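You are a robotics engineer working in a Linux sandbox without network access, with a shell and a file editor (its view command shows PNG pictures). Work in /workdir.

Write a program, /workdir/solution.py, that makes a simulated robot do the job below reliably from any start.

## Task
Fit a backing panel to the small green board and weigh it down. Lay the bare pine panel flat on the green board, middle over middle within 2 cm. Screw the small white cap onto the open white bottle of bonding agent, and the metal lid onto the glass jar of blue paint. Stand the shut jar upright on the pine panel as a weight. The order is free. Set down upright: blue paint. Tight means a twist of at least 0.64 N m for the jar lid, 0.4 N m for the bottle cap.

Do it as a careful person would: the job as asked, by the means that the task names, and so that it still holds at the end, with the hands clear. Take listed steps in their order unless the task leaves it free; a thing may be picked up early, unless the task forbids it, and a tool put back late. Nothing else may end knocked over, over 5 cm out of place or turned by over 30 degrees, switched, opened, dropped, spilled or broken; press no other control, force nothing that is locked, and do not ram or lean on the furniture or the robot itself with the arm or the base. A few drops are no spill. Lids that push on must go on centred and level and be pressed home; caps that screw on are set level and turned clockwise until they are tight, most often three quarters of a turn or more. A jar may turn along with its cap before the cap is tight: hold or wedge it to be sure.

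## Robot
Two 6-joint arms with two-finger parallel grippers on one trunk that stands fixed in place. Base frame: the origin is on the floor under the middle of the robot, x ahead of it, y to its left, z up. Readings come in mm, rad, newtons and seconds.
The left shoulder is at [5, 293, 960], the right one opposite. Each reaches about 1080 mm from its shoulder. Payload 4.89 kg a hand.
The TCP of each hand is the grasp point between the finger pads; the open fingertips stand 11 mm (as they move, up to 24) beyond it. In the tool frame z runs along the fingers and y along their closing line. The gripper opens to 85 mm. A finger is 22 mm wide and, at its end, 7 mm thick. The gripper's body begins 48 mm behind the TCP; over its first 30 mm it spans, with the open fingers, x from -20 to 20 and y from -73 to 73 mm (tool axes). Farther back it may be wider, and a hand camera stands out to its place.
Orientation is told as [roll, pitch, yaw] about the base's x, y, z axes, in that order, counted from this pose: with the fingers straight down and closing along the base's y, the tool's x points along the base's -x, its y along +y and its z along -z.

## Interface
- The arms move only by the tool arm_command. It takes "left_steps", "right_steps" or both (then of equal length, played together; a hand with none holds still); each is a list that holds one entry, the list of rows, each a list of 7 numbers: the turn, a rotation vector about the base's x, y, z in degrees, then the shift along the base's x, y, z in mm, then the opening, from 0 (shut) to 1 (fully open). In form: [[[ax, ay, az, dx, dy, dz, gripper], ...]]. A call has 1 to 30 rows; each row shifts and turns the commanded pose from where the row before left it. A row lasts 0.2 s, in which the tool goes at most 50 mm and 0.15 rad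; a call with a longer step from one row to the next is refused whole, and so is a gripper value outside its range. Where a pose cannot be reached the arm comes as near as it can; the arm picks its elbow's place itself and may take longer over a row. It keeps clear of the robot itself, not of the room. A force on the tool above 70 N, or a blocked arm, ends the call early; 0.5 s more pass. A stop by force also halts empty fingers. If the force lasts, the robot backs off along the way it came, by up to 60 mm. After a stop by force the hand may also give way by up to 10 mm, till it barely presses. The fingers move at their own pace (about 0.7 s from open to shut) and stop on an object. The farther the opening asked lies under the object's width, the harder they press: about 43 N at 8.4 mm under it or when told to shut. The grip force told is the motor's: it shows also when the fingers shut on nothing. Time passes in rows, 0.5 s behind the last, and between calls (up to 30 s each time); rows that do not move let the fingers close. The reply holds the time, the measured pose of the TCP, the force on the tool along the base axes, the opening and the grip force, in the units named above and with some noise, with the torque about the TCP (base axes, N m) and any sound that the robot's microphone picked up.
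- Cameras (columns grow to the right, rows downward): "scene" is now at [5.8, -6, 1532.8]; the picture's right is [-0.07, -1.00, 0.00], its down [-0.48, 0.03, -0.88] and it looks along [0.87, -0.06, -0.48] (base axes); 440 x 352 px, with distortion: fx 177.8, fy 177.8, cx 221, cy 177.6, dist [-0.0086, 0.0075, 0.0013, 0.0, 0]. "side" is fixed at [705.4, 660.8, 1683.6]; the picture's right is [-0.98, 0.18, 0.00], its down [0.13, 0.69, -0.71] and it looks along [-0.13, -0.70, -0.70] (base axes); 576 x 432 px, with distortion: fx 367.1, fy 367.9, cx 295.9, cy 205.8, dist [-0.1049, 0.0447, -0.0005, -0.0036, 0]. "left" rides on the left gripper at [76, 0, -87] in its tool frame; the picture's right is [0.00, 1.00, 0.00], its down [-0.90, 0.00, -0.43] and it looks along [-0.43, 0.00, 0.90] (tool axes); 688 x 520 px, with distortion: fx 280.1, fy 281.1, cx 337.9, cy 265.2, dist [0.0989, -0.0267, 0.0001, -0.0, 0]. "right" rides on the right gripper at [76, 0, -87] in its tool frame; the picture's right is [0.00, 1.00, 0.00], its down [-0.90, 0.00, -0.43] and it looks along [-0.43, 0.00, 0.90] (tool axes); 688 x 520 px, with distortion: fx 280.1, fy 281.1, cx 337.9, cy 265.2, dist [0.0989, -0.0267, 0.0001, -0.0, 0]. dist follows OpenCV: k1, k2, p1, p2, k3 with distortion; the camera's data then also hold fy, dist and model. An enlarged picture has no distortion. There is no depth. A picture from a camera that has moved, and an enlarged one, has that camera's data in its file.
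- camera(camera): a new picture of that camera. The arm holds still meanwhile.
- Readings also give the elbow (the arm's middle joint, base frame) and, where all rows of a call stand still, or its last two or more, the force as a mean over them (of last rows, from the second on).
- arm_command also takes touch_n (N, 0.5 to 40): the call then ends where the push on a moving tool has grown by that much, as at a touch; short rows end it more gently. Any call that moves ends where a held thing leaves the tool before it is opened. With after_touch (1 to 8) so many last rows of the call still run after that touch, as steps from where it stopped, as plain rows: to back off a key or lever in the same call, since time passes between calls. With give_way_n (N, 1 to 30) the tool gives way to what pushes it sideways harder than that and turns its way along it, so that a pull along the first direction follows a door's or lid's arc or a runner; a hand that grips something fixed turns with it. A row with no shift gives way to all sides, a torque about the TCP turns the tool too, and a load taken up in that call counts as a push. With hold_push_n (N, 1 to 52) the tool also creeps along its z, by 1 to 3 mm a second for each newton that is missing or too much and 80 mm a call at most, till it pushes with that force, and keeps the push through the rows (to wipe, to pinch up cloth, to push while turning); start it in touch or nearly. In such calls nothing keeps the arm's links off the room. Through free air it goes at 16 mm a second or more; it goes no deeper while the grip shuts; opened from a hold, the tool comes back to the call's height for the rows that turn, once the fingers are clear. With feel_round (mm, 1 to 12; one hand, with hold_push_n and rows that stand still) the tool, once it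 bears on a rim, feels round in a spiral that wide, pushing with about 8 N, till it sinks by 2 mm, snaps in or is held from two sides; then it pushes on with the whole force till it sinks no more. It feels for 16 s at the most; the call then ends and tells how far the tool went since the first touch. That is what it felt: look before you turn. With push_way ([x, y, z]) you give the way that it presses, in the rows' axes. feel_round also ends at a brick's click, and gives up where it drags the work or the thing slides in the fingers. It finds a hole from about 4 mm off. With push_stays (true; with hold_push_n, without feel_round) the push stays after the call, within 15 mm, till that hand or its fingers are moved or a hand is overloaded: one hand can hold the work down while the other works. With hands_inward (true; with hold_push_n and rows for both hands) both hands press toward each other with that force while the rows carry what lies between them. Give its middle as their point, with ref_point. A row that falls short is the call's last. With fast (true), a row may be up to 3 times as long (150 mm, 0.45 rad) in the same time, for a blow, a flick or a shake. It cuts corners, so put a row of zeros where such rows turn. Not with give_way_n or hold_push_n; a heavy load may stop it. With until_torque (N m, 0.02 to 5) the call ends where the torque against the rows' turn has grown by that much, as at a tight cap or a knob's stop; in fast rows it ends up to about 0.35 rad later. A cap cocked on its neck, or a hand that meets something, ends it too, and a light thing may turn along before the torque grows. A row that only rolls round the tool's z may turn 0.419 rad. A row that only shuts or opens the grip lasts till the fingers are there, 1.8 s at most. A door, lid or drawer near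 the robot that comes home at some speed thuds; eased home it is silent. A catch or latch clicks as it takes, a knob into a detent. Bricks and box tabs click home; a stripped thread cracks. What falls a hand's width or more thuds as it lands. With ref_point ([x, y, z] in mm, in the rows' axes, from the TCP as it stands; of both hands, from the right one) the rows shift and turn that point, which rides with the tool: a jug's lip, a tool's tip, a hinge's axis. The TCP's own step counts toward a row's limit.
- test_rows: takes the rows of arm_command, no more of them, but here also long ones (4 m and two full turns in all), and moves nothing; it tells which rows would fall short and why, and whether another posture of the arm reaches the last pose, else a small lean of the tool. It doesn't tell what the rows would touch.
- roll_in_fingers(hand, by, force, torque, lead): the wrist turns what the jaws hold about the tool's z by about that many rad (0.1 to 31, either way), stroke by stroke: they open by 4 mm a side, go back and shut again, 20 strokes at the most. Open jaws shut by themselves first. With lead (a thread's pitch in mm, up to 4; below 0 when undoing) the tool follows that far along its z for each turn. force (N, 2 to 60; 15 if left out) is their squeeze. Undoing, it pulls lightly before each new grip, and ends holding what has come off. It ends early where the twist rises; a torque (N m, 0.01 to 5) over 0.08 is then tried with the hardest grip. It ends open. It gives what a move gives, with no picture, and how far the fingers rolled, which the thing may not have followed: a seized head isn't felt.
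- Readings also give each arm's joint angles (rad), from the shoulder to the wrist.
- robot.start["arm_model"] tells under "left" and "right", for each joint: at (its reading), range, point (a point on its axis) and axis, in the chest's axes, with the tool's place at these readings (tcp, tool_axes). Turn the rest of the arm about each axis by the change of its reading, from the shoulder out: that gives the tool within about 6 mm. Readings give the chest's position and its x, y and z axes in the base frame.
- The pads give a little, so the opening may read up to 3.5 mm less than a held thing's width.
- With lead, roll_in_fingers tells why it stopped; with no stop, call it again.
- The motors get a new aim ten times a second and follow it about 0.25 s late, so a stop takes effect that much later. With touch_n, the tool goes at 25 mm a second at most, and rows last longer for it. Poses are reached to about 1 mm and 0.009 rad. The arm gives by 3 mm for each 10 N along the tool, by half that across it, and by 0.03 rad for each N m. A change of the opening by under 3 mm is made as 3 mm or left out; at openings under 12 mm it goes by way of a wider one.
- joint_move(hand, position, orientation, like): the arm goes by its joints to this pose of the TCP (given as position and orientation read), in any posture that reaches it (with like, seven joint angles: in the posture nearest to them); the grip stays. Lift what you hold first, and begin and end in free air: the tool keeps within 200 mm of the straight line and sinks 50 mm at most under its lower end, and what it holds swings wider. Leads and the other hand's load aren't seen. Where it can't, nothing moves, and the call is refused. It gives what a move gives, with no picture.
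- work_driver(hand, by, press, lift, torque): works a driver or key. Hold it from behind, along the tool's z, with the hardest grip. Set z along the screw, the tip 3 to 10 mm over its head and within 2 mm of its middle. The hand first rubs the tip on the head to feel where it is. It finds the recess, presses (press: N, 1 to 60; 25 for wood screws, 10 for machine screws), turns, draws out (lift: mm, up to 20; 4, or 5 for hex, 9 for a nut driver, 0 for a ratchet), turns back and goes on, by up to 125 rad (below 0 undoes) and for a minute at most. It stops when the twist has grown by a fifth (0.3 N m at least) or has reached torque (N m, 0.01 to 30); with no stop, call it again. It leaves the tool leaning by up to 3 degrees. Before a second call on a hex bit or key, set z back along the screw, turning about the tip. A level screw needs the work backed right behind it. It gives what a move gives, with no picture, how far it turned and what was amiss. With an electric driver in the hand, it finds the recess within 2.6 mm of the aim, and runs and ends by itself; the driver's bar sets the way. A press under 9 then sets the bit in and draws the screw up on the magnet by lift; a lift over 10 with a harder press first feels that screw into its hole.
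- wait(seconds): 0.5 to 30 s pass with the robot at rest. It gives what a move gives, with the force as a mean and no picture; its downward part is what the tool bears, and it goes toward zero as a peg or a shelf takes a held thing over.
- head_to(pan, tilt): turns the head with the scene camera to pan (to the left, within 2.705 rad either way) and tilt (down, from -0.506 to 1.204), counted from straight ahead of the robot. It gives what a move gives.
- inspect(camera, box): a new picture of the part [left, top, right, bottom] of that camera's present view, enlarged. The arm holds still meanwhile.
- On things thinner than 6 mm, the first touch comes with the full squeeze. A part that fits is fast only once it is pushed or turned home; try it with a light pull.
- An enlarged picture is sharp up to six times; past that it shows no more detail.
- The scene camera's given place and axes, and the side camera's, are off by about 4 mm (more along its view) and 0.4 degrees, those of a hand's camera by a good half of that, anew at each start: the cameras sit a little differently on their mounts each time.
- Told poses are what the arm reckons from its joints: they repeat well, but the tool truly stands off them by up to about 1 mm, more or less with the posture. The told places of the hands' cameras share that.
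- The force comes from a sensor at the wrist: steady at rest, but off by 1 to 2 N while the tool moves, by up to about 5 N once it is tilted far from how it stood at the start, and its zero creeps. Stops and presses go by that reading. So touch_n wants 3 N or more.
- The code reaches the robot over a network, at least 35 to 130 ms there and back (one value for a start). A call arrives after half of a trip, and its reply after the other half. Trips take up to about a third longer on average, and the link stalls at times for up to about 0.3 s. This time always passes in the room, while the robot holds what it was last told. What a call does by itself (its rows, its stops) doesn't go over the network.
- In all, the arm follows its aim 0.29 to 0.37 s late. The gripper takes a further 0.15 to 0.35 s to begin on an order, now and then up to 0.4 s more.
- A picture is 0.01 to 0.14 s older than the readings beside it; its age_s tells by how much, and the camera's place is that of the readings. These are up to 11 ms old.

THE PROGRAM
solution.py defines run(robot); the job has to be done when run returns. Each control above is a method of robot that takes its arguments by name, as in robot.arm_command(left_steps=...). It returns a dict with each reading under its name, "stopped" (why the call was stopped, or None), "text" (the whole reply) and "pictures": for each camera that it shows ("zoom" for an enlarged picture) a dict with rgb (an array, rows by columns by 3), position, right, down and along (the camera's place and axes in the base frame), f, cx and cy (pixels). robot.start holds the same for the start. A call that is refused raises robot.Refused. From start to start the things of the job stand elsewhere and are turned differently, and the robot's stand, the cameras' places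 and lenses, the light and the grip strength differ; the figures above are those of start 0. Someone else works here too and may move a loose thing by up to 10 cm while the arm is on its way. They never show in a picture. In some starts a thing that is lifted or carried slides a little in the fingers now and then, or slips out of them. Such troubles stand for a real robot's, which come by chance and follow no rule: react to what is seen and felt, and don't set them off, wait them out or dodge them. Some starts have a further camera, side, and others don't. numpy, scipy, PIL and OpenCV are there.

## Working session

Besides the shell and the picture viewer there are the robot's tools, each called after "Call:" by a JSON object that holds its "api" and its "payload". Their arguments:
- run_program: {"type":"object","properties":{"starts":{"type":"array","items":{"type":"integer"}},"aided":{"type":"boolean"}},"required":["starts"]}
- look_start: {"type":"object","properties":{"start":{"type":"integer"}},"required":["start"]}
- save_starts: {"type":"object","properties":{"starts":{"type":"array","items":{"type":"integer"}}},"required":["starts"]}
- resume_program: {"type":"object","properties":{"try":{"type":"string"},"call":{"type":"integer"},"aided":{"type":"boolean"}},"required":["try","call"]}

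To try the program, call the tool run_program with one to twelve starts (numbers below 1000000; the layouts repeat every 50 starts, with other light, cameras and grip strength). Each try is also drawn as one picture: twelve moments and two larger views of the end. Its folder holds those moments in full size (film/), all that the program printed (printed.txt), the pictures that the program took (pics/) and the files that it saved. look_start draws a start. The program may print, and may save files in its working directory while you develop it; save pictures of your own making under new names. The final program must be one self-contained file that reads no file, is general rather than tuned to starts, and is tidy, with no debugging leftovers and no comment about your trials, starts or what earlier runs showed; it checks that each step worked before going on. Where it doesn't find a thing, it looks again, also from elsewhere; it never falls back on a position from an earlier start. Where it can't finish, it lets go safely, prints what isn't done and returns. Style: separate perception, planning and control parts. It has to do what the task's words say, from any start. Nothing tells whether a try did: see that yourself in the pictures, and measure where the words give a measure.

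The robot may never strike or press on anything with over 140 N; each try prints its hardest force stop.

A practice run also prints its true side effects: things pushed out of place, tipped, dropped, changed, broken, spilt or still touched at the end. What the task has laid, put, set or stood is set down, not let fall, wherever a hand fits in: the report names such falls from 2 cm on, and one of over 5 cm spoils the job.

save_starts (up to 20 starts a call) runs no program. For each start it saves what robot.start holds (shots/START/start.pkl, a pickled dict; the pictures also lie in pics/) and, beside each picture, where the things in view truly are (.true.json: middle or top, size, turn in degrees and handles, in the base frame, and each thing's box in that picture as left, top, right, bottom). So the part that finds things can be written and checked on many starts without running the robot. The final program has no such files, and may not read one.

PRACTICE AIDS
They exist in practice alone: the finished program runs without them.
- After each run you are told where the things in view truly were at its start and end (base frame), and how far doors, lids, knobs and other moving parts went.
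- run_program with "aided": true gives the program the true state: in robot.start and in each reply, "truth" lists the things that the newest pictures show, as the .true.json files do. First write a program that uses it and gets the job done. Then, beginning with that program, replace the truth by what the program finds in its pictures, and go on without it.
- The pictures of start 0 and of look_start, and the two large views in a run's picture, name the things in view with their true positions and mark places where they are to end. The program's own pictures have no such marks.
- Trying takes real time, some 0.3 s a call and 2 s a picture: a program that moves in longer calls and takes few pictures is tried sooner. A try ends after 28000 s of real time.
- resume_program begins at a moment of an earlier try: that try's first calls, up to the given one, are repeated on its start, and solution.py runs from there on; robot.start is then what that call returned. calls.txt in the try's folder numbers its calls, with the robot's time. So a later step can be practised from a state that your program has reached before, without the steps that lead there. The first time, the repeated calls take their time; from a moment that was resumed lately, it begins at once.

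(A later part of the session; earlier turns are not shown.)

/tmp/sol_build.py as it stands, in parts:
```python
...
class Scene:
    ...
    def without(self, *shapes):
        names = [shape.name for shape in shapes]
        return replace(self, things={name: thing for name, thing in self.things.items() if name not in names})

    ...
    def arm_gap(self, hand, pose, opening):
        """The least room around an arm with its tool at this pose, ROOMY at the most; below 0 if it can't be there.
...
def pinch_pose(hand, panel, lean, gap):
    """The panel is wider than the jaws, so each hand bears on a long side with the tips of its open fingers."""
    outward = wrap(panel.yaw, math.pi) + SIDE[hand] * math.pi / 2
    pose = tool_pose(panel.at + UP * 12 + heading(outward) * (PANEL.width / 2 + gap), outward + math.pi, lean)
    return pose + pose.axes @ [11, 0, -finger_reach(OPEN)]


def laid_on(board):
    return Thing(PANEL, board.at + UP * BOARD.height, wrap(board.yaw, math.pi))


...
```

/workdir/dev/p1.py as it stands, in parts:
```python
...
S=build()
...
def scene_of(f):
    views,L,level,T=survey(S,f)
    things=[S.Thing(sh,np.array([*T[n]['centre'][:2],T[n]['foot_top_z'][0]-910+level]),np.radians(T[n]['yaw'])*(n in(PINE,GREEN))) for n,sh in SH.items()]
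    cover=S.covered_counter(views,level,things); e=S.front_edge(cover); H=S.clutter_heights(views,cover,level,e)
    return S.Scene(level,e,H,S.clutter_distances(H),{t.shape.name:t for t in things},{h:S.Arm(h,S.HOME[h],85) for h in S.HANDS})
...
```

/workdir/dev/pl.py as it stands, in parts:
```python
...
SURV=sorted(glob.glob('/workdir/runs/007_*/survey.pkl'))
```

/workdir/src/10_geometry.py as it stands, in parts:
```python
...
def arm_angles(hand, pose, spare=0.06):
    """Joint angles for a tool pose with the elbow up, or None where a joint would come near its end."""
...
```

```bash
cd /workdir; cat dev/pl.py dev/p1.py dev/lay.py dev/mk.sh; cat dev/lib.py; nproc; free -g
```

```text
import sys,glob,pickle,time,types
sys.path.insert(0,'/workdir/dev')
def build(upto='99'):
    src=''.join(open(f).read() for f in sorted(glob.glob('/workdir/src/*.py')) if f.split('/')[-1][:2]<=upto)
    m=types.ModuleType('sol'); sys.modules['sol']=m
    open('/tmp/sol_build.py','w').write(src)
    exec(compile(src,'/tmp/sol_build.py','exec'),m.__dict__); return m
from util import save,hcat,vcat,rpy2R,np,cv2,BOT,CAP,JAR,LID,PINE,GREEN
np.set_printoptions(precision=2,suppress=True,linewidth=180)
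def survey(S,path,cal=True):
    D=pickle.load(open(path,'rb')); lenses={h:S.Lens() for h in S.HANDS}
    views=[S.View(L['pic'],L['op'],lenses[L['hand']]) for L in D['log']]
    level=S.calibrate(views,list(lenses.values())) if cal else 910
    return views,lenses,level,D['truth']
SURV=sorted(glob.glob('/workdir/runs/007_*/survey.pkl'))
from pl import *
from lay import truth
S=build()
from dataclasses import replace
SH={PINE:S.PANEL,GREEN:S.BOARD,JAR:S.JAR,BOT:S.BOTTLE,CAP:S.CAP,LID:S.LID}
def scene_of(f):
    views,L,level,T=survey(S,f)
    things=[S.Thing(sh,np.array([*T[n]['centre'][:2],T[n]['foot_top_z'][0]-910+level]),np.radians(T[n]['yaw'])*(n in(PINE,GREEN))) for n,sh in SH.items()]
    cover=S.covered_counter(views,level,things); e=S.front_edge(cover); H=S.clutter_heights(views,cover,level,e)
    return S.Scene(level,e,H,S.clutter_distances(H),{t.shape.name:t for t in things},{h:S.Arm(h,S.HOME[h],85) for h in S.HANDS})
def gs(g):
    if g is None: return None
    z=g.pose.axes[:,2]; x=g.pose.axes[:,0]
    return f"{g.hand[0]} lean{np.degrees(np.arccos(min(1,-z[2]))):.0f} cam{np.degrees(np.arctan2(x[1],x[0])):.0f}{'^' if x[2]>.01 else ''}"
if __name__=='__main__':
  for f in SURV:
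    sc=scene_of(f); print(f[-21:-11],'jar',sc[S.JAR].at[:2],'bot',sc[S.BOTTLE].at[:2],'cap y',sc[S.CAP].at[1])
    t=time.time()
    try:
        l=S.plan_pinch(sc); r=S.panel_route(sc,l,sc[S.PANEL],S.laid_on(sc[S.BOARD])); print('  pinch',np.degrees(list(l.values())),[int(p.at[2]-910) for p in r][::2],round(time.time()-t,1))
    except S.NoWay as e: print('  ',e)
    for c,k in((S.JAR,S.LID),(S.BOTTLE,S.CAP)):
        t=time.time()
        try:
            at,g=S.plan_work_place(sc,sc[c],k); print('  ',c.name,at,gs(g),g and round(g.gap(sc.without(c))),g and S.carry_route(sc,g,sc[c],at)[::3,2].astype(int),round(time.time()-t,1))
        except S.NoWay as e: print('  ',e,round(time.time()-t,1))
import pickle, json, glob, sys, os
import numpy as np
def truth(s):
    T={}
    for f in glob.glob(f'/workdir/shots/{s}/pics/*.true.json'):
        for t in json.load(open(f))['things']: T[t['name']]=t
    return T
if __name__=='__main__':
  names=set()
  for s in range(20):
    T=truth(s); names|=set(T)
    st=pickle.load(open(f'shots/{s}/start.pkl','rb'))
    g=lambda n:(T[n]['centre'][:2] if n in T else None)
    print(s,'pine',g('pine sample board'),T.get('pine sample board',{}).get('yaw'),'green',g('green sample board'),T.get('green sample board',{}).get('yaw'),'bot',g('spare bonding agent bottle'),'jar',g('blue paint jar'),'lid',g('jar lid'),'cap',g('bottle cap'),'L',np.round(st['left_position']),'R',np.round(st['right_position']),list(st['pictures'])[3:])
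  print(names)
#!/bin/bash
# usage: dev/mk.sh exp.py  -> solution.py = lib + experiment
cat /workdir/dev/lib.py "$@" > /workdir/solution.py
import math, pickle, time
import numpy as np, cv2
from scipy.spatial.transform import Rotation as Rot
R0=np.diag([-1.,1.,-1.])
Z=np.array([0,0,1.])
def unit(v): v=np.asarray(v,float); return v/np.linalg.norm(v)
def rotv(v): return Rot.from_rotvec(v).as_matrix()
def rpy2R(o): return Rot.from_euler('xyz',o).as_matrix()@R0
def R2rpy(R): return Rot.from_matrix(R@R0).as_euler('xyz')
def toolR(yaw=0,lean=0,roll=0):
    """deg. lean: fingers tipped forward from straight down, along heading yaw; camera under/behind for roll 0"""
    r=np.radians
    return rotv(Z*r(yaw))@rotv([0,-r(lean),0])@R0@rotv(Z*r(roll))
A2,A3,D4,D5,D6=425.,392.,134.,100.,242.
MIR=np.diag([1.,-1.,1.])
def fk(hand,q,base=(60,420,960)):
    q1,q2,q3,q4,q5,q6=q
    r=np.array([math.cos(q1),math.sin(q1),0]); a=np.array([-r[1],r[0],0])
    P=np.array([base[0],-base[1],base[2]],float)
    E=P+A2*(math.sin(q2)*r+math.cos(q2)*Z)
    W1=E+A3*(math.sin(q2+q3)*r+math.cos(q2+q3)*Z)
    ph=q2+q3-q4
    u=math.cos(ph)*r-math.sin(ph)*Z; d=-math.sin(ph)*r-math.cos(ph)*Z
    W2=W1+D4*a; W=W2+D5*u
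    z=math.sin(q5)*d+math.cos(q5)*a
    x0=-u; y0=np.cross(z,x0)
    x=math.cos(q6)*x0+math.sin(q6)*y0
    T=W+D6*z
    pts=np.array([P,E,W1,W2,W,T])
    if hand=='left': pts=pts@MIR; x=MIR@x; z=MIR@z
    return pts,np.column_stack([x,np.cross(z,x),z])
def wrap(a): return (a+math.pi)%(2*math.pi)-math.pi
def ik(hand,p,R,flip=1,base=(60,420,960)):
    p=np.array(p,float); x=R[:,0]; z=R[:,2]
    if hand=='left': p=MIR@p; x=MIR@x; z=MIR@z
    P=np.array([base[0],-base[1],base[2]],float)
    W=p-D6*z-P; h=math.hypot(W[0],W[1])
    if h<=D4: return None
    q1=math.atan2(W[1],W[0])-math.asin(D4/h)
    r=np.array([math.cos(q1),math.sin(q1),0]); a=np.array([-r[1],r[0],0])
    q5=flip*math.acos(np.clip(z@a,-1,1))
    ph=math.atan2(-flip*(z@r),-flip*z[2])
    u=math.cos(ph)*r-math.sin(ph)*Z
    W1=W-D5*u; s,t=W1@r,W1[2]
    c=(s*s+t*t-A2*A2-A3*A3)/(2*A2*A3)
    if abs(c)>1: return None
    q3=math.acos(c); q2=math.atan2(s,t)-math.atan2(A3*math.sin(q3),A2+A3*c)
    q4=(q2+q3-ph+1.152)%(2*math.pi)-1.152
    q6=math.atan2(x@np.cross(z,-u),x@-u)
    return np.array([q1,q2,q3,q4,q5,q6])
def q6of(j): return np.array([j[0],j[1],j[3],j[4],j[5],j[6]])
def q7of(q): return [float(v) for v in (q[0],q[1],0,q[2],q[3],q[4],q[5])]
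class Bot:
    def __init__(s,robot):
        s.r=robot; s.last=robot.start; s.grip={h:min(1,robot.start[h+'_opening']/85) for h in('left','right')}; s.n=0
        s.truth={}; s.note(robot.start)
    def note(s,rep):
        if 'left_position' in rep: s.last=rep
        for t in rep.get('truth') or []:
            s.truth[t['name']]=t
        return rep
    def call(s,name,**k):
        return s.note(getattr(s.r,name)(**k))
    def pose(s,h): return np.array(s.last[h+'_position'],float),rpy2R(s.last[h+'_orientation'])
    def show(s,h,tag=''):
        L=s.last; print(tag,h,'t',L['clock'],L[h+'_position'],L[h+'_orientation'],'F',L[h+'_force'],'M',L[h+'_moment'],'op',L[h+'_opening'],'gf',L[h+'_grip_force'],'q',L[h+'_joint angles'],'stop',L['stopped'])
    def extra(s):
        print('   text:',[l for l in s.last['text'].split('\n') if not l.startswith(('left_','right_','chest','head pan','clock'))])
    def rows(s,h,rows,**k):
        rep=None
        for i in range(0,len(rows),30):
            rep=s.call('arm_command',**{h+'_steps':[[[float(v) for v in r] for r in rows[i:i+30]]]},**k)
            if rep['stopped']: break
        return rep
    def move(s,h,p=None,R=None,g=None,step=35,ang=0.12,hold=1,**k):
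        p0,Rc=s.pose(h)
        if g is not None: s.grip[h]=g
        d=np.zeros(3) if p is None else np.array(p,float)-p0
        w=np.zeros(3) if R is None else Rot.from_matrix(R@Rc.T).as_rotvec()
        n=max(1,math.ceil(np.linalg.norm(d)/step),math.ceil(np.linalg.norm(w)/ang))
        rows=[[*np.degrees(w/n),*(d/n),s.grip[h]]]*n+[[0]*6+[s.grip[h]]]*hold
        return s.rows(h,rows,**k)
    def jaw(s,h,mm):
        s.grip[h]=mm/85; return s.rows(h,[[0]*6+[s.grip[h]]])
    def jmove(s,h,p,R,flip=1):
        q=ik(h,p,R,flip)
        return s.call('joint_move',hand=h,position=[float(v) for v in p],orientation=[float(v) for v in R2rpy(R)],like=q7of(q))
    def pic(s,cam):
        return s.call('camera',camera=cam)['pictures'][cam]
    def zoom(s,cam,box):
        return s.call('inspect',camera=cam,box=[int(v) for v in box])['pictures']['zoom']
    def zoom_at(s,cam,P,half=40):
        c=s.camdata(cam); u=project(c,[P])[0]
        H,W=c['rgb'].shape[:2]
        return s.zoom(cam,[max(0,u[0]-half),max(0,u[1]-half*.75),min(W,u[0]+half),min(H,u[1]+half*.75)])
    def camdata(s,cam):
        c=dict(s.r.start['pictures'][cam])
        if cam in('left','right'):
            p,R=s.pose(cam); c['position']=p+R@[76,0,-87]; c['right']=R@[0,1,0]; c['down']=R@[-.903,0,-.43]; c['along']=R@[-.43,0,.903]
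        return c
def project(c,P):
    d=np.asarray(P,float)-c['position']; z=d@c['along']; x=d@c['right']/z; y=d@c['down']/z
    k=c.get('dist',None)
    if k is not None:
        r2=x*x+y*y; g=1+k[0]*r2+k[1]*r2*r2+k[4]*r2**3
        x,y=x*g+2*k[2]*x*y+k[3]*(r2+2*x*x),y*g+k[2]*(r2+2*y*y)+2*k[3]*x*y
    return np.stack([c['cx']+c['f']*x,c['cy']+c.get('fy',c['f'])*y],-1)
def ray(c,uv):
    uv=np.asarray(uv,float).reshape(-1,1,2)
    K=np.array([[c['f'],0,c['cx']],[0,c.get('fy',c['f']),c['cy']],[0,0,1]])
    xy=cv2.undistortPoints(uv,K,np.array(c.get('dist',np.zeros(5)),float)).reshape(-1,2)
    return np.array(c['along'])+xy[:,:1]*np.array(c['right'])+xy[:,1:]*np.array(c['down'])
def onplane(c,uv,z):
    d=ray(c,uv); return np.array(c['position'])+d*((z-c['position'][2])/d[:,2:])
def tr(b,*names):
    for n in names:
        t=b.truth.get(n); print('     T',n[:12],t and (t['centre'],t['yaw'],t['tilt'],t['foot_top_z']))
def brief(b,h,tag='',*names):
    L=b.last; o=np.degrees(L[h+'_orientation']).round(1)
    ex=[l for l in L['text'].split('\n') if not l.startswith(('left','right','chest','head pan','clock','stopped'))]
    print(tag,h[0],'t',L['clock'],L[h+'_position'],o.tolist(),'F',L[h+'_force'],'M',L[h+'_moment'],'op',L[h+'_opening'],'gf',L[h+'_grip_force'],(L['stopped'] or '')[:110],ex or '',
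      *[(n[-6:],b.truth[n]['centre'],b.truth[n]['yaw'],b.truth[n]['tilt']) for n in names if n in b.truth])
BOT='spare bonding agent bottle'; CAP='bottle cap'; JAR='blue paint jar'; LID='jar lid'; PINE='pine sample board'; GREEN='green sample board'
def line_rows(p0,R0_,p1,R1,n,g):
    w=Rot.from_matrix(R1@R0_.T).as_rotvec()
    return [[*map(float,np.degrees(w/n)),*map(float,(np.array(p1)-p0)/n),g]]*n
def both(b,goal,step=30,hold=1,**k):
    n=1
    for h in goal:
        p,R=b.pose(h); n=max(n,math.ceil(np.linalg.norm(goal[h][0]-p)/step),math.ceil(Rot.from_matrix(goal[h][1]@R.T).magnitude()/.12))
    rows={h:line_rows(*b.pose(h),*goal[h],n,b.grip[h])+[[0]*6+[b.grip[h]]]*hold for h in goal}
    for i in range(0,n+hold,30):
        b.call('arm_command',**{h+'_steps':[rows[h][i:i+30]] for h in goal},**k)
        if b.last['stopped']: print('STOP',b.last['stopped']); break
2
               total        used        free      shared  buff/cache   available
Mem:               3           0           3           0           0           3
Swap:              0           0           0
```

```bash
cd /workdir; cat dev/e4.py dev/e5.py dev/e7.py; cat dev/util.py; ls runs | tail -30
```

```text
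def pinch_pose(c,yaw,side,lean,gap,dz=0):
    """side +1: left (at +y of the panel); camera on the outer side"""
    R=toolR(yaw-90*side,lean)
    corner=R@np.array([-11,0,11.])
    n=rotv(Z*np.radians(yaw))@[0,side,0]
    return np.array(c,float)+n*(44.5+gap)+Z*dz-corner,R
def run(robot):
    b=Bot(robot)
    P=np.array(b.truth[PINE]['centre']); G=np.array(b.truth[GREEN]['centre']); gy=(b.truth[GREEN]['yaw']+90)%180-90
    L={'left':(1,20),'right':(-1,30)}
    def goal(c,yaw,gap,dz=0): return {h:pinch_pose(c,yaw,*L[h],gap,dz) for h in L}
    both(b,{'right':(np.array([520,-450,1200.]),toolR(45,15)),'left':(np.array([520,0,1200.]),toolR(-45,10))})
    both(b,goal(P,0,15,120)); both(b,goal(P,0,8,0))
    for h in L: brief(b,h,'beside',PINE)
    b.pic('left'); b.pic('right'); b.pic('scene')
    both(b,goal(P,0,0,0),step=3)
    for h in L: brief(b,h,'gap0',PINE)
    both(b,goal(P,0,-2,0),step=1,hold=3)
    for h in L: brief(b,h,'gap-2',PINE)
    def both_rows(d,n):
        b.call('arm_command',left_steps=[[[0,0,0,*[v/n for v in d],1]]*n+[[0]*6+[1]]],right_steps=[[[0,0,0,*[v/n for v in d],1]]*n+[[0]*6+[1]]])
    b.call('arm_command',left_steps=[[[0,0,0,0,-1.5,0,1]]+[[0]*6+[1]]*3],right_steps=[[[0,0,0,0,1.5,0,1]]+[[0]*6+[1]]*3])
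    for h in L: brief(b,h,'more',PINE)
    both_rows([0,0,70],7)
    for h in L: brief(b,h,'up',PINE)
    n=28; cur=P+[0,0,70]; rows={h:[] for h in L}
    tgt=np.array([G[0],G[1],cur[2]])
    s=lambda t:t*t*(3-2*t)
    for h in L:
        for i in range(n):
            a,c=s(i/n),s((i+1)/n)
            rows[h]+=line_rows(*pinch_pose(cur+(tgt-cur)*a,gy*a,*L[h],-3.5),*pinch_pose(cur+(tgt-cur)*c,gy*c,*L[h],-3.5),1,1.)
    b.call('arm_command',left_steps=[rows['left']],right_steps=[rows['right']])
    for h in L: brief(b,h,'over',PINE)
    b.pic('left'); b.pic('right'); b.pic('scene'); b.pic('side')
    both_rows([0,0,-(cur[2]-938.5-8)],10)
    for h in L: brief(b,h,'low',PINE)
    b.call('arm_command',left_steps=[[[0,0,0,0,0,-1,1]]*15],right_steps=[[[0,0,0,0,0,-1,1]]*15],touch_n=4)
    for h in L: brief(b,h,'touch',PINE,GREEN)
    c=np.array([G[0],G[1],938.5])
    both(b,goal(c,gy,5,0),step=2)
    for h in L: brief(b,h,'rel',PINE,GREEN)
    both(b,goal(c,gy,10,120))
    b.move('right',[500,-200,1200],toolR(0,0))
    # friction test: push the panel along its length
    u=rotv(Z*np.radians(gy))@[1,0,0]
    b.move('left',c-u*105+Z*100,toolR(gy,0),g=.6); b.move('left',c-u*100+Z*16,toolR(gy,0)); b.pic('left')
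    for k in range(3):
        b.move('left',b.pose('left')[0]+u*10,step=2); brief(b,'left','push',PINE,GREEN)
    b.move('left',b.pose('left')[0]-u*10+Z*100)
def fetch(b,h,name,spot,az,lean,zrel,op,back=0):
    c=np.array(b.truth[name]['centre']); R=toolR(az,lean); z=R[:,2]
    T=np.array([c[0],c[1],910+zrel])-z*back
    b.move(h,T-z*70+Z*30,R,g=op/85); b.pic(h); b.move(h,T-z*30,R); b.move(h,T,R,step=8); brief(b,h,'at',name)
    b.jaw(h,0); brief(b,h,'shut',name)
    b.move(h,T+Z*25,R,step=8); brief(b,h,'up',name)
    T2=np.array([*spot,910+zrel])-z*back
    b.move(h,T2+Z*25,R,step=20); brief(b,h,'over',name)
    b.move(h,T2+Z*5,R,step=8); b.rows(h,[[0,0,0,0,0,-1.5,0]]*10,touch_n=4); brief(b,h,'down',name)
    b.jaw(h,op); brief(b,h,'open',name)
    b.move(h,T2-z*30+Z*10,R,step=10); b.move(h,T2-z*70+Z*80,R); brief(b,h,'away',name)
def hold(b,h,name,az,zrel,back):
    c=np.array(b.truth[name]['centre']); R=toolR(az,78); z=R[:,2]; f=unit(z*[1,1,0])
    T=np.array([c[0],c[1],910+zrel])-f*back
    b.move(h,T-f*130+Z*100,R,g=1); b.move(h,T-f*80,R); b.pic(h); b.move(h,T,R,step=8); brief(b,h,'hold at',name)
    b.jaw(h,0); brief(b,h,'hold shut',name)
    return T,f,R
def screw(b,h,cap,name,width,tipoff,top,tq):
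    c=np.array(b.truth[cap]['centre']); R=toolR(-60,0)
    b.move(h,[c[0],c[1],1120],R,g=min(1,(width+20)/85)); b.move(h,[c[0],c[1],913+tipoff],R); b.pic(h); b.jaw(h,0); brief(b,h,'cap',cap)
    b.move(h,[c[0],c[1],top+tipoff+30],R); t=np.array(b.truth[name]['centre'])
    b.move(h,[t[0],t[1],top+tipoff+30],R); b.pic(h)
    b.move(h,[t[0],t[1],top+tipoff+8],toolR(90,0)); brief(b,h,'above',cap,name)
    b.pic('scene'); b.zoom_at('side',b.pose(h)[0],50)
    b.rows(h,[[0,0,0,0,0,-1.5,0]]*20,touch_n=4); brief(b,h,'touch',cap,name)
    b.rows(h,[[0,0,0,0,0,0,0]]*3,hold_push_n=10,feel_round=4); brief(b,h,'feel',cap,name)
    for rnd in range(4):
        for k in range(5):
            b.rows(h,[[0,0,-10,0,0,0,0]]*6,hold_push_n=8,until_torque=tq); brief(b,h,k,cap,name)
            if b.last['stopped']: break
        if b.last['stopped']: break
        b.jaw(h,width+10); b.move(h,b.pose(h)[0]+Z*2,hold=0); b.rows(h,[[0,0,20,0,0,0,b.grip[h]]]*15); b.jaw(h,0); brief(b,h,'regrip',cap,name)
    b.call('wait',seconds=.5); brief(b,h,'wait',cap,name)
    for k in range(4):
        b.rows(h,[[0,0,-1.5,0,0,0,0]]*2+[[0]*7]*2); brief(b,h,'more',cap,name)
    b.jaw(h,85); b.move(h,b.pose(h)[0]+Z*60); brief(b,h,'off',cap,name)
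def run(robot):
    b=Bot(robot)
    b.move('right',[400,-300,1200],toolR(10,30))
    b.move('left',[560,150,1200],toolR(-30,10)); b.pic('left')
    fetch(b,'left',BOT,(612,110),-35,40,86,75)
    b.move('left',[520,300,1200],toolR(-30,0))
    T,f,R=hold(b,'right',BOT,15,48,0)
    screw(b,'left',CAP,BOT,30,23,1043,.35)
    b.move('left',[520,300,1200],toolR(-30,0))
    b.move('right',T+Z*10); b.move('right',[612,-85,968]);b.move('right',[612,-85,958]);  b.jaw('right',85); b.move('right',b.pose('right')[0]-f*80); b.move('right',b.pose('right')[0]+Z*150)
    fetch(b,'left',JAR,(612,70),-33,45,90,85)
    b.move('left',[520,300,1200],toolR(-30,0))
    T,f,R=hold(b,'right',JAR,10,42,3)
    screw(b,'left',LID,JAR,74,15,1013,.6)
    b.jaw('right',85); b.move('right',T-f*80,step=10); brief(b,'right','end',JAR,LID)
def run(robot):
    b=Bot(robot)
    print(list(robot.start))
    def loc(rep):
        c=rep['pictures']['left']; p,R=b.pose('left'); return np.round((c['position']-p)@R,2),c['position'],c['age_s']
    print(loc(robot.start))
    for p,yaw,lean,hold in [([600,340,1230],0,18,2),([620,135,1230],0,16,0),([720,230,1150],-80,0,2),([650,100,1050],60,0,1)]:
        b.move('left',p,toolR(yaw,lean),step=45,hold=hold); brief(b,'left','moved')
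        for k in range(3):
            r=b.call('camera',camera='left'); 
            if k==0: print(list(r))
            print('   ',r.get('clock'),r.get('left_position'),r.get('left_orientation'),loc(r))
        for k in range(3):
            r=b.call('wait',seconds=.5); brief(b,'left','wait')
        r=b.call('camera',camera='left');print('   ',r.get('clock'),r.get('left_position'),r.get('left_orientation'),loc(r))
    r=b.call('inspect',camera='left',box=[200,200,400,350]); print(list(r),{k:v for k,v in r['pictures']['zoom'].items() if k!='rgb'})
    r=b.call('test_rows',left_steps=[[[0,0,0,500,0,0,1]]]); print(r)
import json, sys
sys.path.insert(0,'/workdir/dev')
from lib import *
def load(path):
    c=json.load(open(path.replace('.png','.json')))
    for k in('position','right','down','along','dist'):
        if k in c: c[k]=np.array(c[k],float)
    c['rgb']=cv2.imread(path)[:,:,::-1].copy()
    return c
def save(path,rgb): cv2.imwrite(path,np.ascontiguousarray(rgb[:,:,::-1]))
def ortho(c,O,U,V,ur,vr,s,grid=10,gamma=1):
    """resample picture on plane O+u*U+v*V, s px/mm, v up"""
    u=np.arange(ur[0],ur[1],1/s); v=np.arange(vr[1],vr[0],-1/s)
    P=np.array(O,float)+u[None,:,None]*np.array(U)+v[:,None,None]*np.array(V)
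    m=project(c,P.reshape(-1,3)).reshape(len(v),len(u),2).astype(np.float32)
    im=cv2.remap(c['rgb'],m[...,0],m[...,1],cv2.INTER_CUBIC)
    im=(255*(im/255.)**gamma).astype(np.uint8)
    if grid:
        o=im.copy()
        for g in range(int(math.ceil(ur[0]/grid))*grid,int(ur[1]),grid):
            x=int(round((g-ur[0])*s)); cv2.line(o,(x,0),(x,len(v)),(255,255,0),1); cv2.putText(im,str(g),(x+1,10),0,.35,(255,255,0))
        for g in range(int(math.ceil(vr[0]/grid))*grid,int(vr[1]),grid):
            y=int(round((vr[1]-g)*s)); cv2.line(o,(0,y),(len(u),y),(255,255,0),1); cv2.putText(im,str(g),(0,y-2),0,.35,(255,255,0))
        im=cv2.addWeighted(im,.75,o,.25,0)
    return im
def hcat(ims):
    h=max(i.shape[0] for i in ims); return np.hstack([np.pad(i,((0,h-i.shape[0]),(0,4),(0,0))) for i in ims])
def vcat(ims):
    w=max(i.shape[1] for i in ims); return np.vstack([np.pad(i,((0,4),(0,w-i.shape[1]),(0,0))) for i in ims])
002_start0
003_start0
004_start0
005_start3
006_start3
007_start0
007_start51
007_start52
007_start54
007_start55
007_start57
007_start61
007_start62
007_start63
007_start64
007_start67
007_start68
008_start0
```

View /workdir/start0/pics/000_side.png

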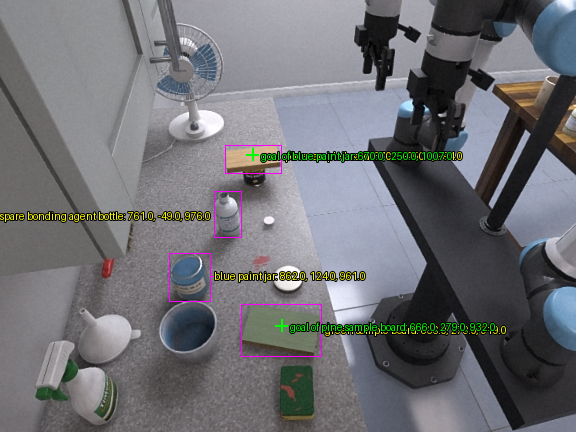

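```bash
cd /workdir; cat > dev/p2.py <<'EOF'
from p1 import *
for f in SURV:
    if not any(k in f for k in ('start0','start55','start61','start67')): continue
    sc=scene_of(f); print(f[-21:-11],'jar',sc[S.JAR].at[:2],'bot',sc[S.BOTTLE].at[:2],sc[S.PANEL].at,sc[S.BOARD].at,sc[S.BOARD].yaw)
    panel, goal = sc[S.PANEL], S.laid_on(sc[S.BOARD])
    around = replace(sc.without(S.PANEL, S.BOARD), arms={})
    for hand in S.HANDS:
        for lean in (0,12,20,28,36):
            ends = [S.pinch_pose(hand, place, S.rad(lean), 8) + S.UP * rise for place, rises in ((panel, (0, 40, 80, 120)), (goal, (120, 60, 0))) for rise in rises]
            print(hand,lean,[int(around.arm_gap(hand,e,85)) for e in ends],S.arm_angles(hand,ends[0],-1),S.arm_angles(hand,ends[-1],-1))
EOF
cd dev; python p2.py
```

```text
007_start0 jar [862. 124.] bot [761. -49.] [ 670.   -250.    985.83] [666.   279.   910.83] -0.3665191429188092
left 0 [25, -99, -99, -99, 25, 15, 5] [ 0.63  1.03  0.36  1.39  1.57 -0.94] [-0.08  0.39  1.6   1.99  1.57 -2.02]
left 12 [25, 25, 25, -99, 25, 15, 5] [ 0.57  0.86  0.73  1.7   1.4  -0.99] [-0.16  0.42  1.55  1.86  1.39 -2.1 ]
left 20 [25, 25, 25, 25, 25, 15, 5] [ 0.54  0.79  0.89  1.87  1.27 -1.  ] [-0.2   0.45  1.51  1.76  1.28 -2.17]
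left 28 [25, 25, 25, 25, 25, 15, 5] [ 0.5   0.75  1.03  2.03  1.15 -1.01] [-0.24  0.49  1.47  1.66  1.18 -2.24]
left 36 [25, 25, 25, 25, 25, 10, 5] [ 0.47  0.72  1.14  2.18  1.02 -1.01] [-0.28  0.53  1.42  1.54  1.08 -2.32]
right 0 [25, 25, 25, 25, -99, 25, 25] [-0.05  0.31  1.56  1.87  1.57 -1.62] [ 0.68  1.03  0.51  1.53  1.57 -0.53]
right 12 [25, 25, 25, 25, 25, 25, 25] [-0.13  0.3   1.59  1.86  1.36 -1.71] [ 0.64  0.86  0.89  1.92  1.46 -0.55]
right 20 [25, 25, 25, 25, 25, 25, 25] [-0.19  0.3   1.6   1.83  1.23 -1.77] [ 0.62  0.79  1.06  2.15  1.38 -0.56]
right 28 [25, 25, 25, 25, 25, 25, 25] [-0.24  0.31  1.62  1.8   1.1  -1.84] [ 0.6   0.76  1.21  2.37  1.3  -0.55]
right 36 [25, 25, 25, 25, 25, 25, 25] [-0.29  0.32  1.63  1.75  0.97 -1.92] [ 0.57  0.74  1.32  2.59  1.22 -0.53]
07_start55 jar [813. 129.] bot [ 862. -312.] [ 670.  -250.   984.5] [616.  299.  909.5] -0.10471975511965978
left 0 [25, -99, -99, -99, 25, 23, 10] [ 0.63  1.03  0.36  1.39  1.57 -0.94] [-0.14  0.24  1.81  2.05  1.57 -1.81]
left 12 [25, 25, 25, -99, 25, 20, 5] [ 0.57  0.86  0.73  1.7   1.4  -0.99] [-0.23  0.25  1.8   1.98  1.37 -1.91]
left 20 [25, 25, 25, 25, 25, 20, 5] [ 0.54  0.79  0.89  1.87  1.27 -1.  ] [-0.28  0.26  1.79  1.92  1.25 -1.98]
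left 28 [25, 25, 25, 25, 25, 20, 5] [ 0.5   0.75  1.03  2.03  1.15 -1.01] [-0.34  0.29  1.78  1.84  1.13 -2.06]
left 36 [25, 25, 25, 25, 25, 19, 5] [ 0.47  0.73  1.14  2.18  1.02 -1.01] [-0.38  0.32  1.77  1.76  1.02 -2.15]
right 0 [25, 25, 25, 25, -99, 25, 25] [-0.05  0.31  1.56  1.87  1.57 -1.62] [ 0.72  0.98  0.6   1.58  1.57 -0.75]
right 12 [25, 25, 25, 25, 25, 25, 25] [-0.13  0.3   1.59  1.86  1.36 -1.71] [ 0.67  0.84  0.91  1.9   1.42 -0.78]
right 20 [25, 25, 25, 25, 25, 25, 25] [-0.19  0.3   1.61  1.84  1.23 -1.77] [ 0.64  0.79  1.07  2.1   1.32 -0.79]
right 28 [25, 25, 25, 25, 25, 25, 25] [-0.24  0.31  1.62  1.8   1.1  -1.84] [ 0.61  0.75  1.2   2.28  1.21 -0.79]
right 36 [25, 25, 25, 25, 25, 25, 25] [-0.29  0.32  1.63  1.76  0.97 -1.92] [ 0.58  0.74  1.3   2.47  1.1  -0.78]
07_start61 jar [919. 110.] bot [609. -99.] [ 670.   -200.    985.36] [650.   350.   910.36] -3.141592653589793
left 0 [-2, 14, 25, -99, 25, 20, 5] [ 0.58  0.86  0.67  1.53  1.57 -0.99] [-0.22  0.29  1.73  2.03  1.57 -1.79]
left 12 [-3, 13, 25, 25, 25, 20, 5] [ 0.52  0.75  0.92  1.77  1.39 -1.04] [-0.31  0.3   1.73  1.96  1.37 -1.88]
left 20 [-8, 11, 25, 25, 25, 20, 5] [ 0.48  0.7   1.05  1.92  1.26 -1.06] [-0.36  0.31  1.72  1.91  1.25 -1.95]
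left 28 [-10, 7, 25, 25, 25, 20, 5] [ 0.44  0.67  1.16  2.05  1.13 -1.08] [-0.41  0.33  1.72  1.84  1.13 -2.03]
left 36 [-12, 6, 25, 25, 25, 20, 5] [ 0.41  0.65  1.26  2.19  1.   -1.08] [-0.46  0.36  1.7   1.76  1.01 -2.12]
right 0 [25, 25, 25, 25, -99, -99, -99] [ 0.04  0.33  1.52  1.86  1.57 -1.53] None
right 12 [25, 25, 25, 25, -99, -99, 25] [-0.05  0.31  1.57  1.87  1.36 -1.62] [ 0.68  1.11  0.4   1.64  1.41 -0.88]
right 20 [25, 25, 25, 25, 25, 25, 25] [-0.1   0.31  1.6   1.87  1.22 -1.68] [ 0.65  1.    0.66  1.88  1.3  -0.89]
right 28 [25, 25, 25, 25, 25, 25, 25] [-0.16  0.31  1.62  1.85  1.09 -1.75] [ 0.62  0.94  0.84  2.08  1.18 -0.89]
right 36 [25, 25, 25, 25, 25, 25, 25] [-0.21  0.32  1.65  1.82  0.96 -1.82] [ 0.59  0.91  0.97  2.26  1.06 -0.88]
07_start67 jar [ 840. -125.] bot [ 640. -148.] [ 670.   -250.    985.37] [650.   300.   910.37] -3.141592653589793
left 0 [0, -99, -99, -99, 25, 23, 5] [ 0.63  1.03  0.36  1.39  1.57 -0.94] [-0.13  0.3   1.73  2.02  1.57 -1.7 ]
left 12 [-2, 15, 25, -99, 25, 23, 5] [ 0.57  0.86  0.73  1.7   1.4  -0.99] [-0.22  0.3   1.74  1.99  1.37 -1.8 ]
left 20 [-7, 13, 25, 25, 25, 23, 5] [ 0.54  0.79  0.89  1.87  1.27 -1.  ] [-0.28  0.3   1.74  1.95  1.24 -1.87]
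left 28 [-11, 11, 25, 25, 25, 23, 5] [ 0.5   0.75  1.03  2.03  1.15 -1.01] [-0.33  0.32  1.74  1.9   1.11 -1.94]
left 36 [-8, 7, 25, 25, 25, 20, 5] [ 0.47  0.73  1.14  2.18  1.02 -1.01] [-0.38  0.35  1.74  1.83  0.99 -2.03]
right 0 [25, 25, 25, 25, -99, -99, 25] [-0.05  0.31  1.56  1.87  1.57 -1.62] [ 0.69  1.13  0.31  1.44  1.57 -0.88]
right 12 [25, 25, 25, 25, 25, 25, 25] [-0.13  0.3   1.59  1.86  1.36 -1.71] [ 0.64  0.94  0.72  1.79  1.4  -0.92]
right 20 [25, 25, 25, 25, 25, 25, 25] [-0.19  0.3   1.6   1.84  1.23 -1.77] [ 0.6   0.88  0.89  1.97  1.29 -0.94]
right 28 [25, 25, 25, 25, 25, 25, 25] [-0.24  0.31  1.62  1.8   1.1  -1.84] [ 0.57  0.84  1.02  2.14  1.16 -0.94]
right 36 [25, 25, 25, 25, 25, 25, 25] [-0.29  0.32  1.63  1.75  0.97 -1.92] [ 0.54  0.82  1.13  2.31  1.04 -0.93]
```

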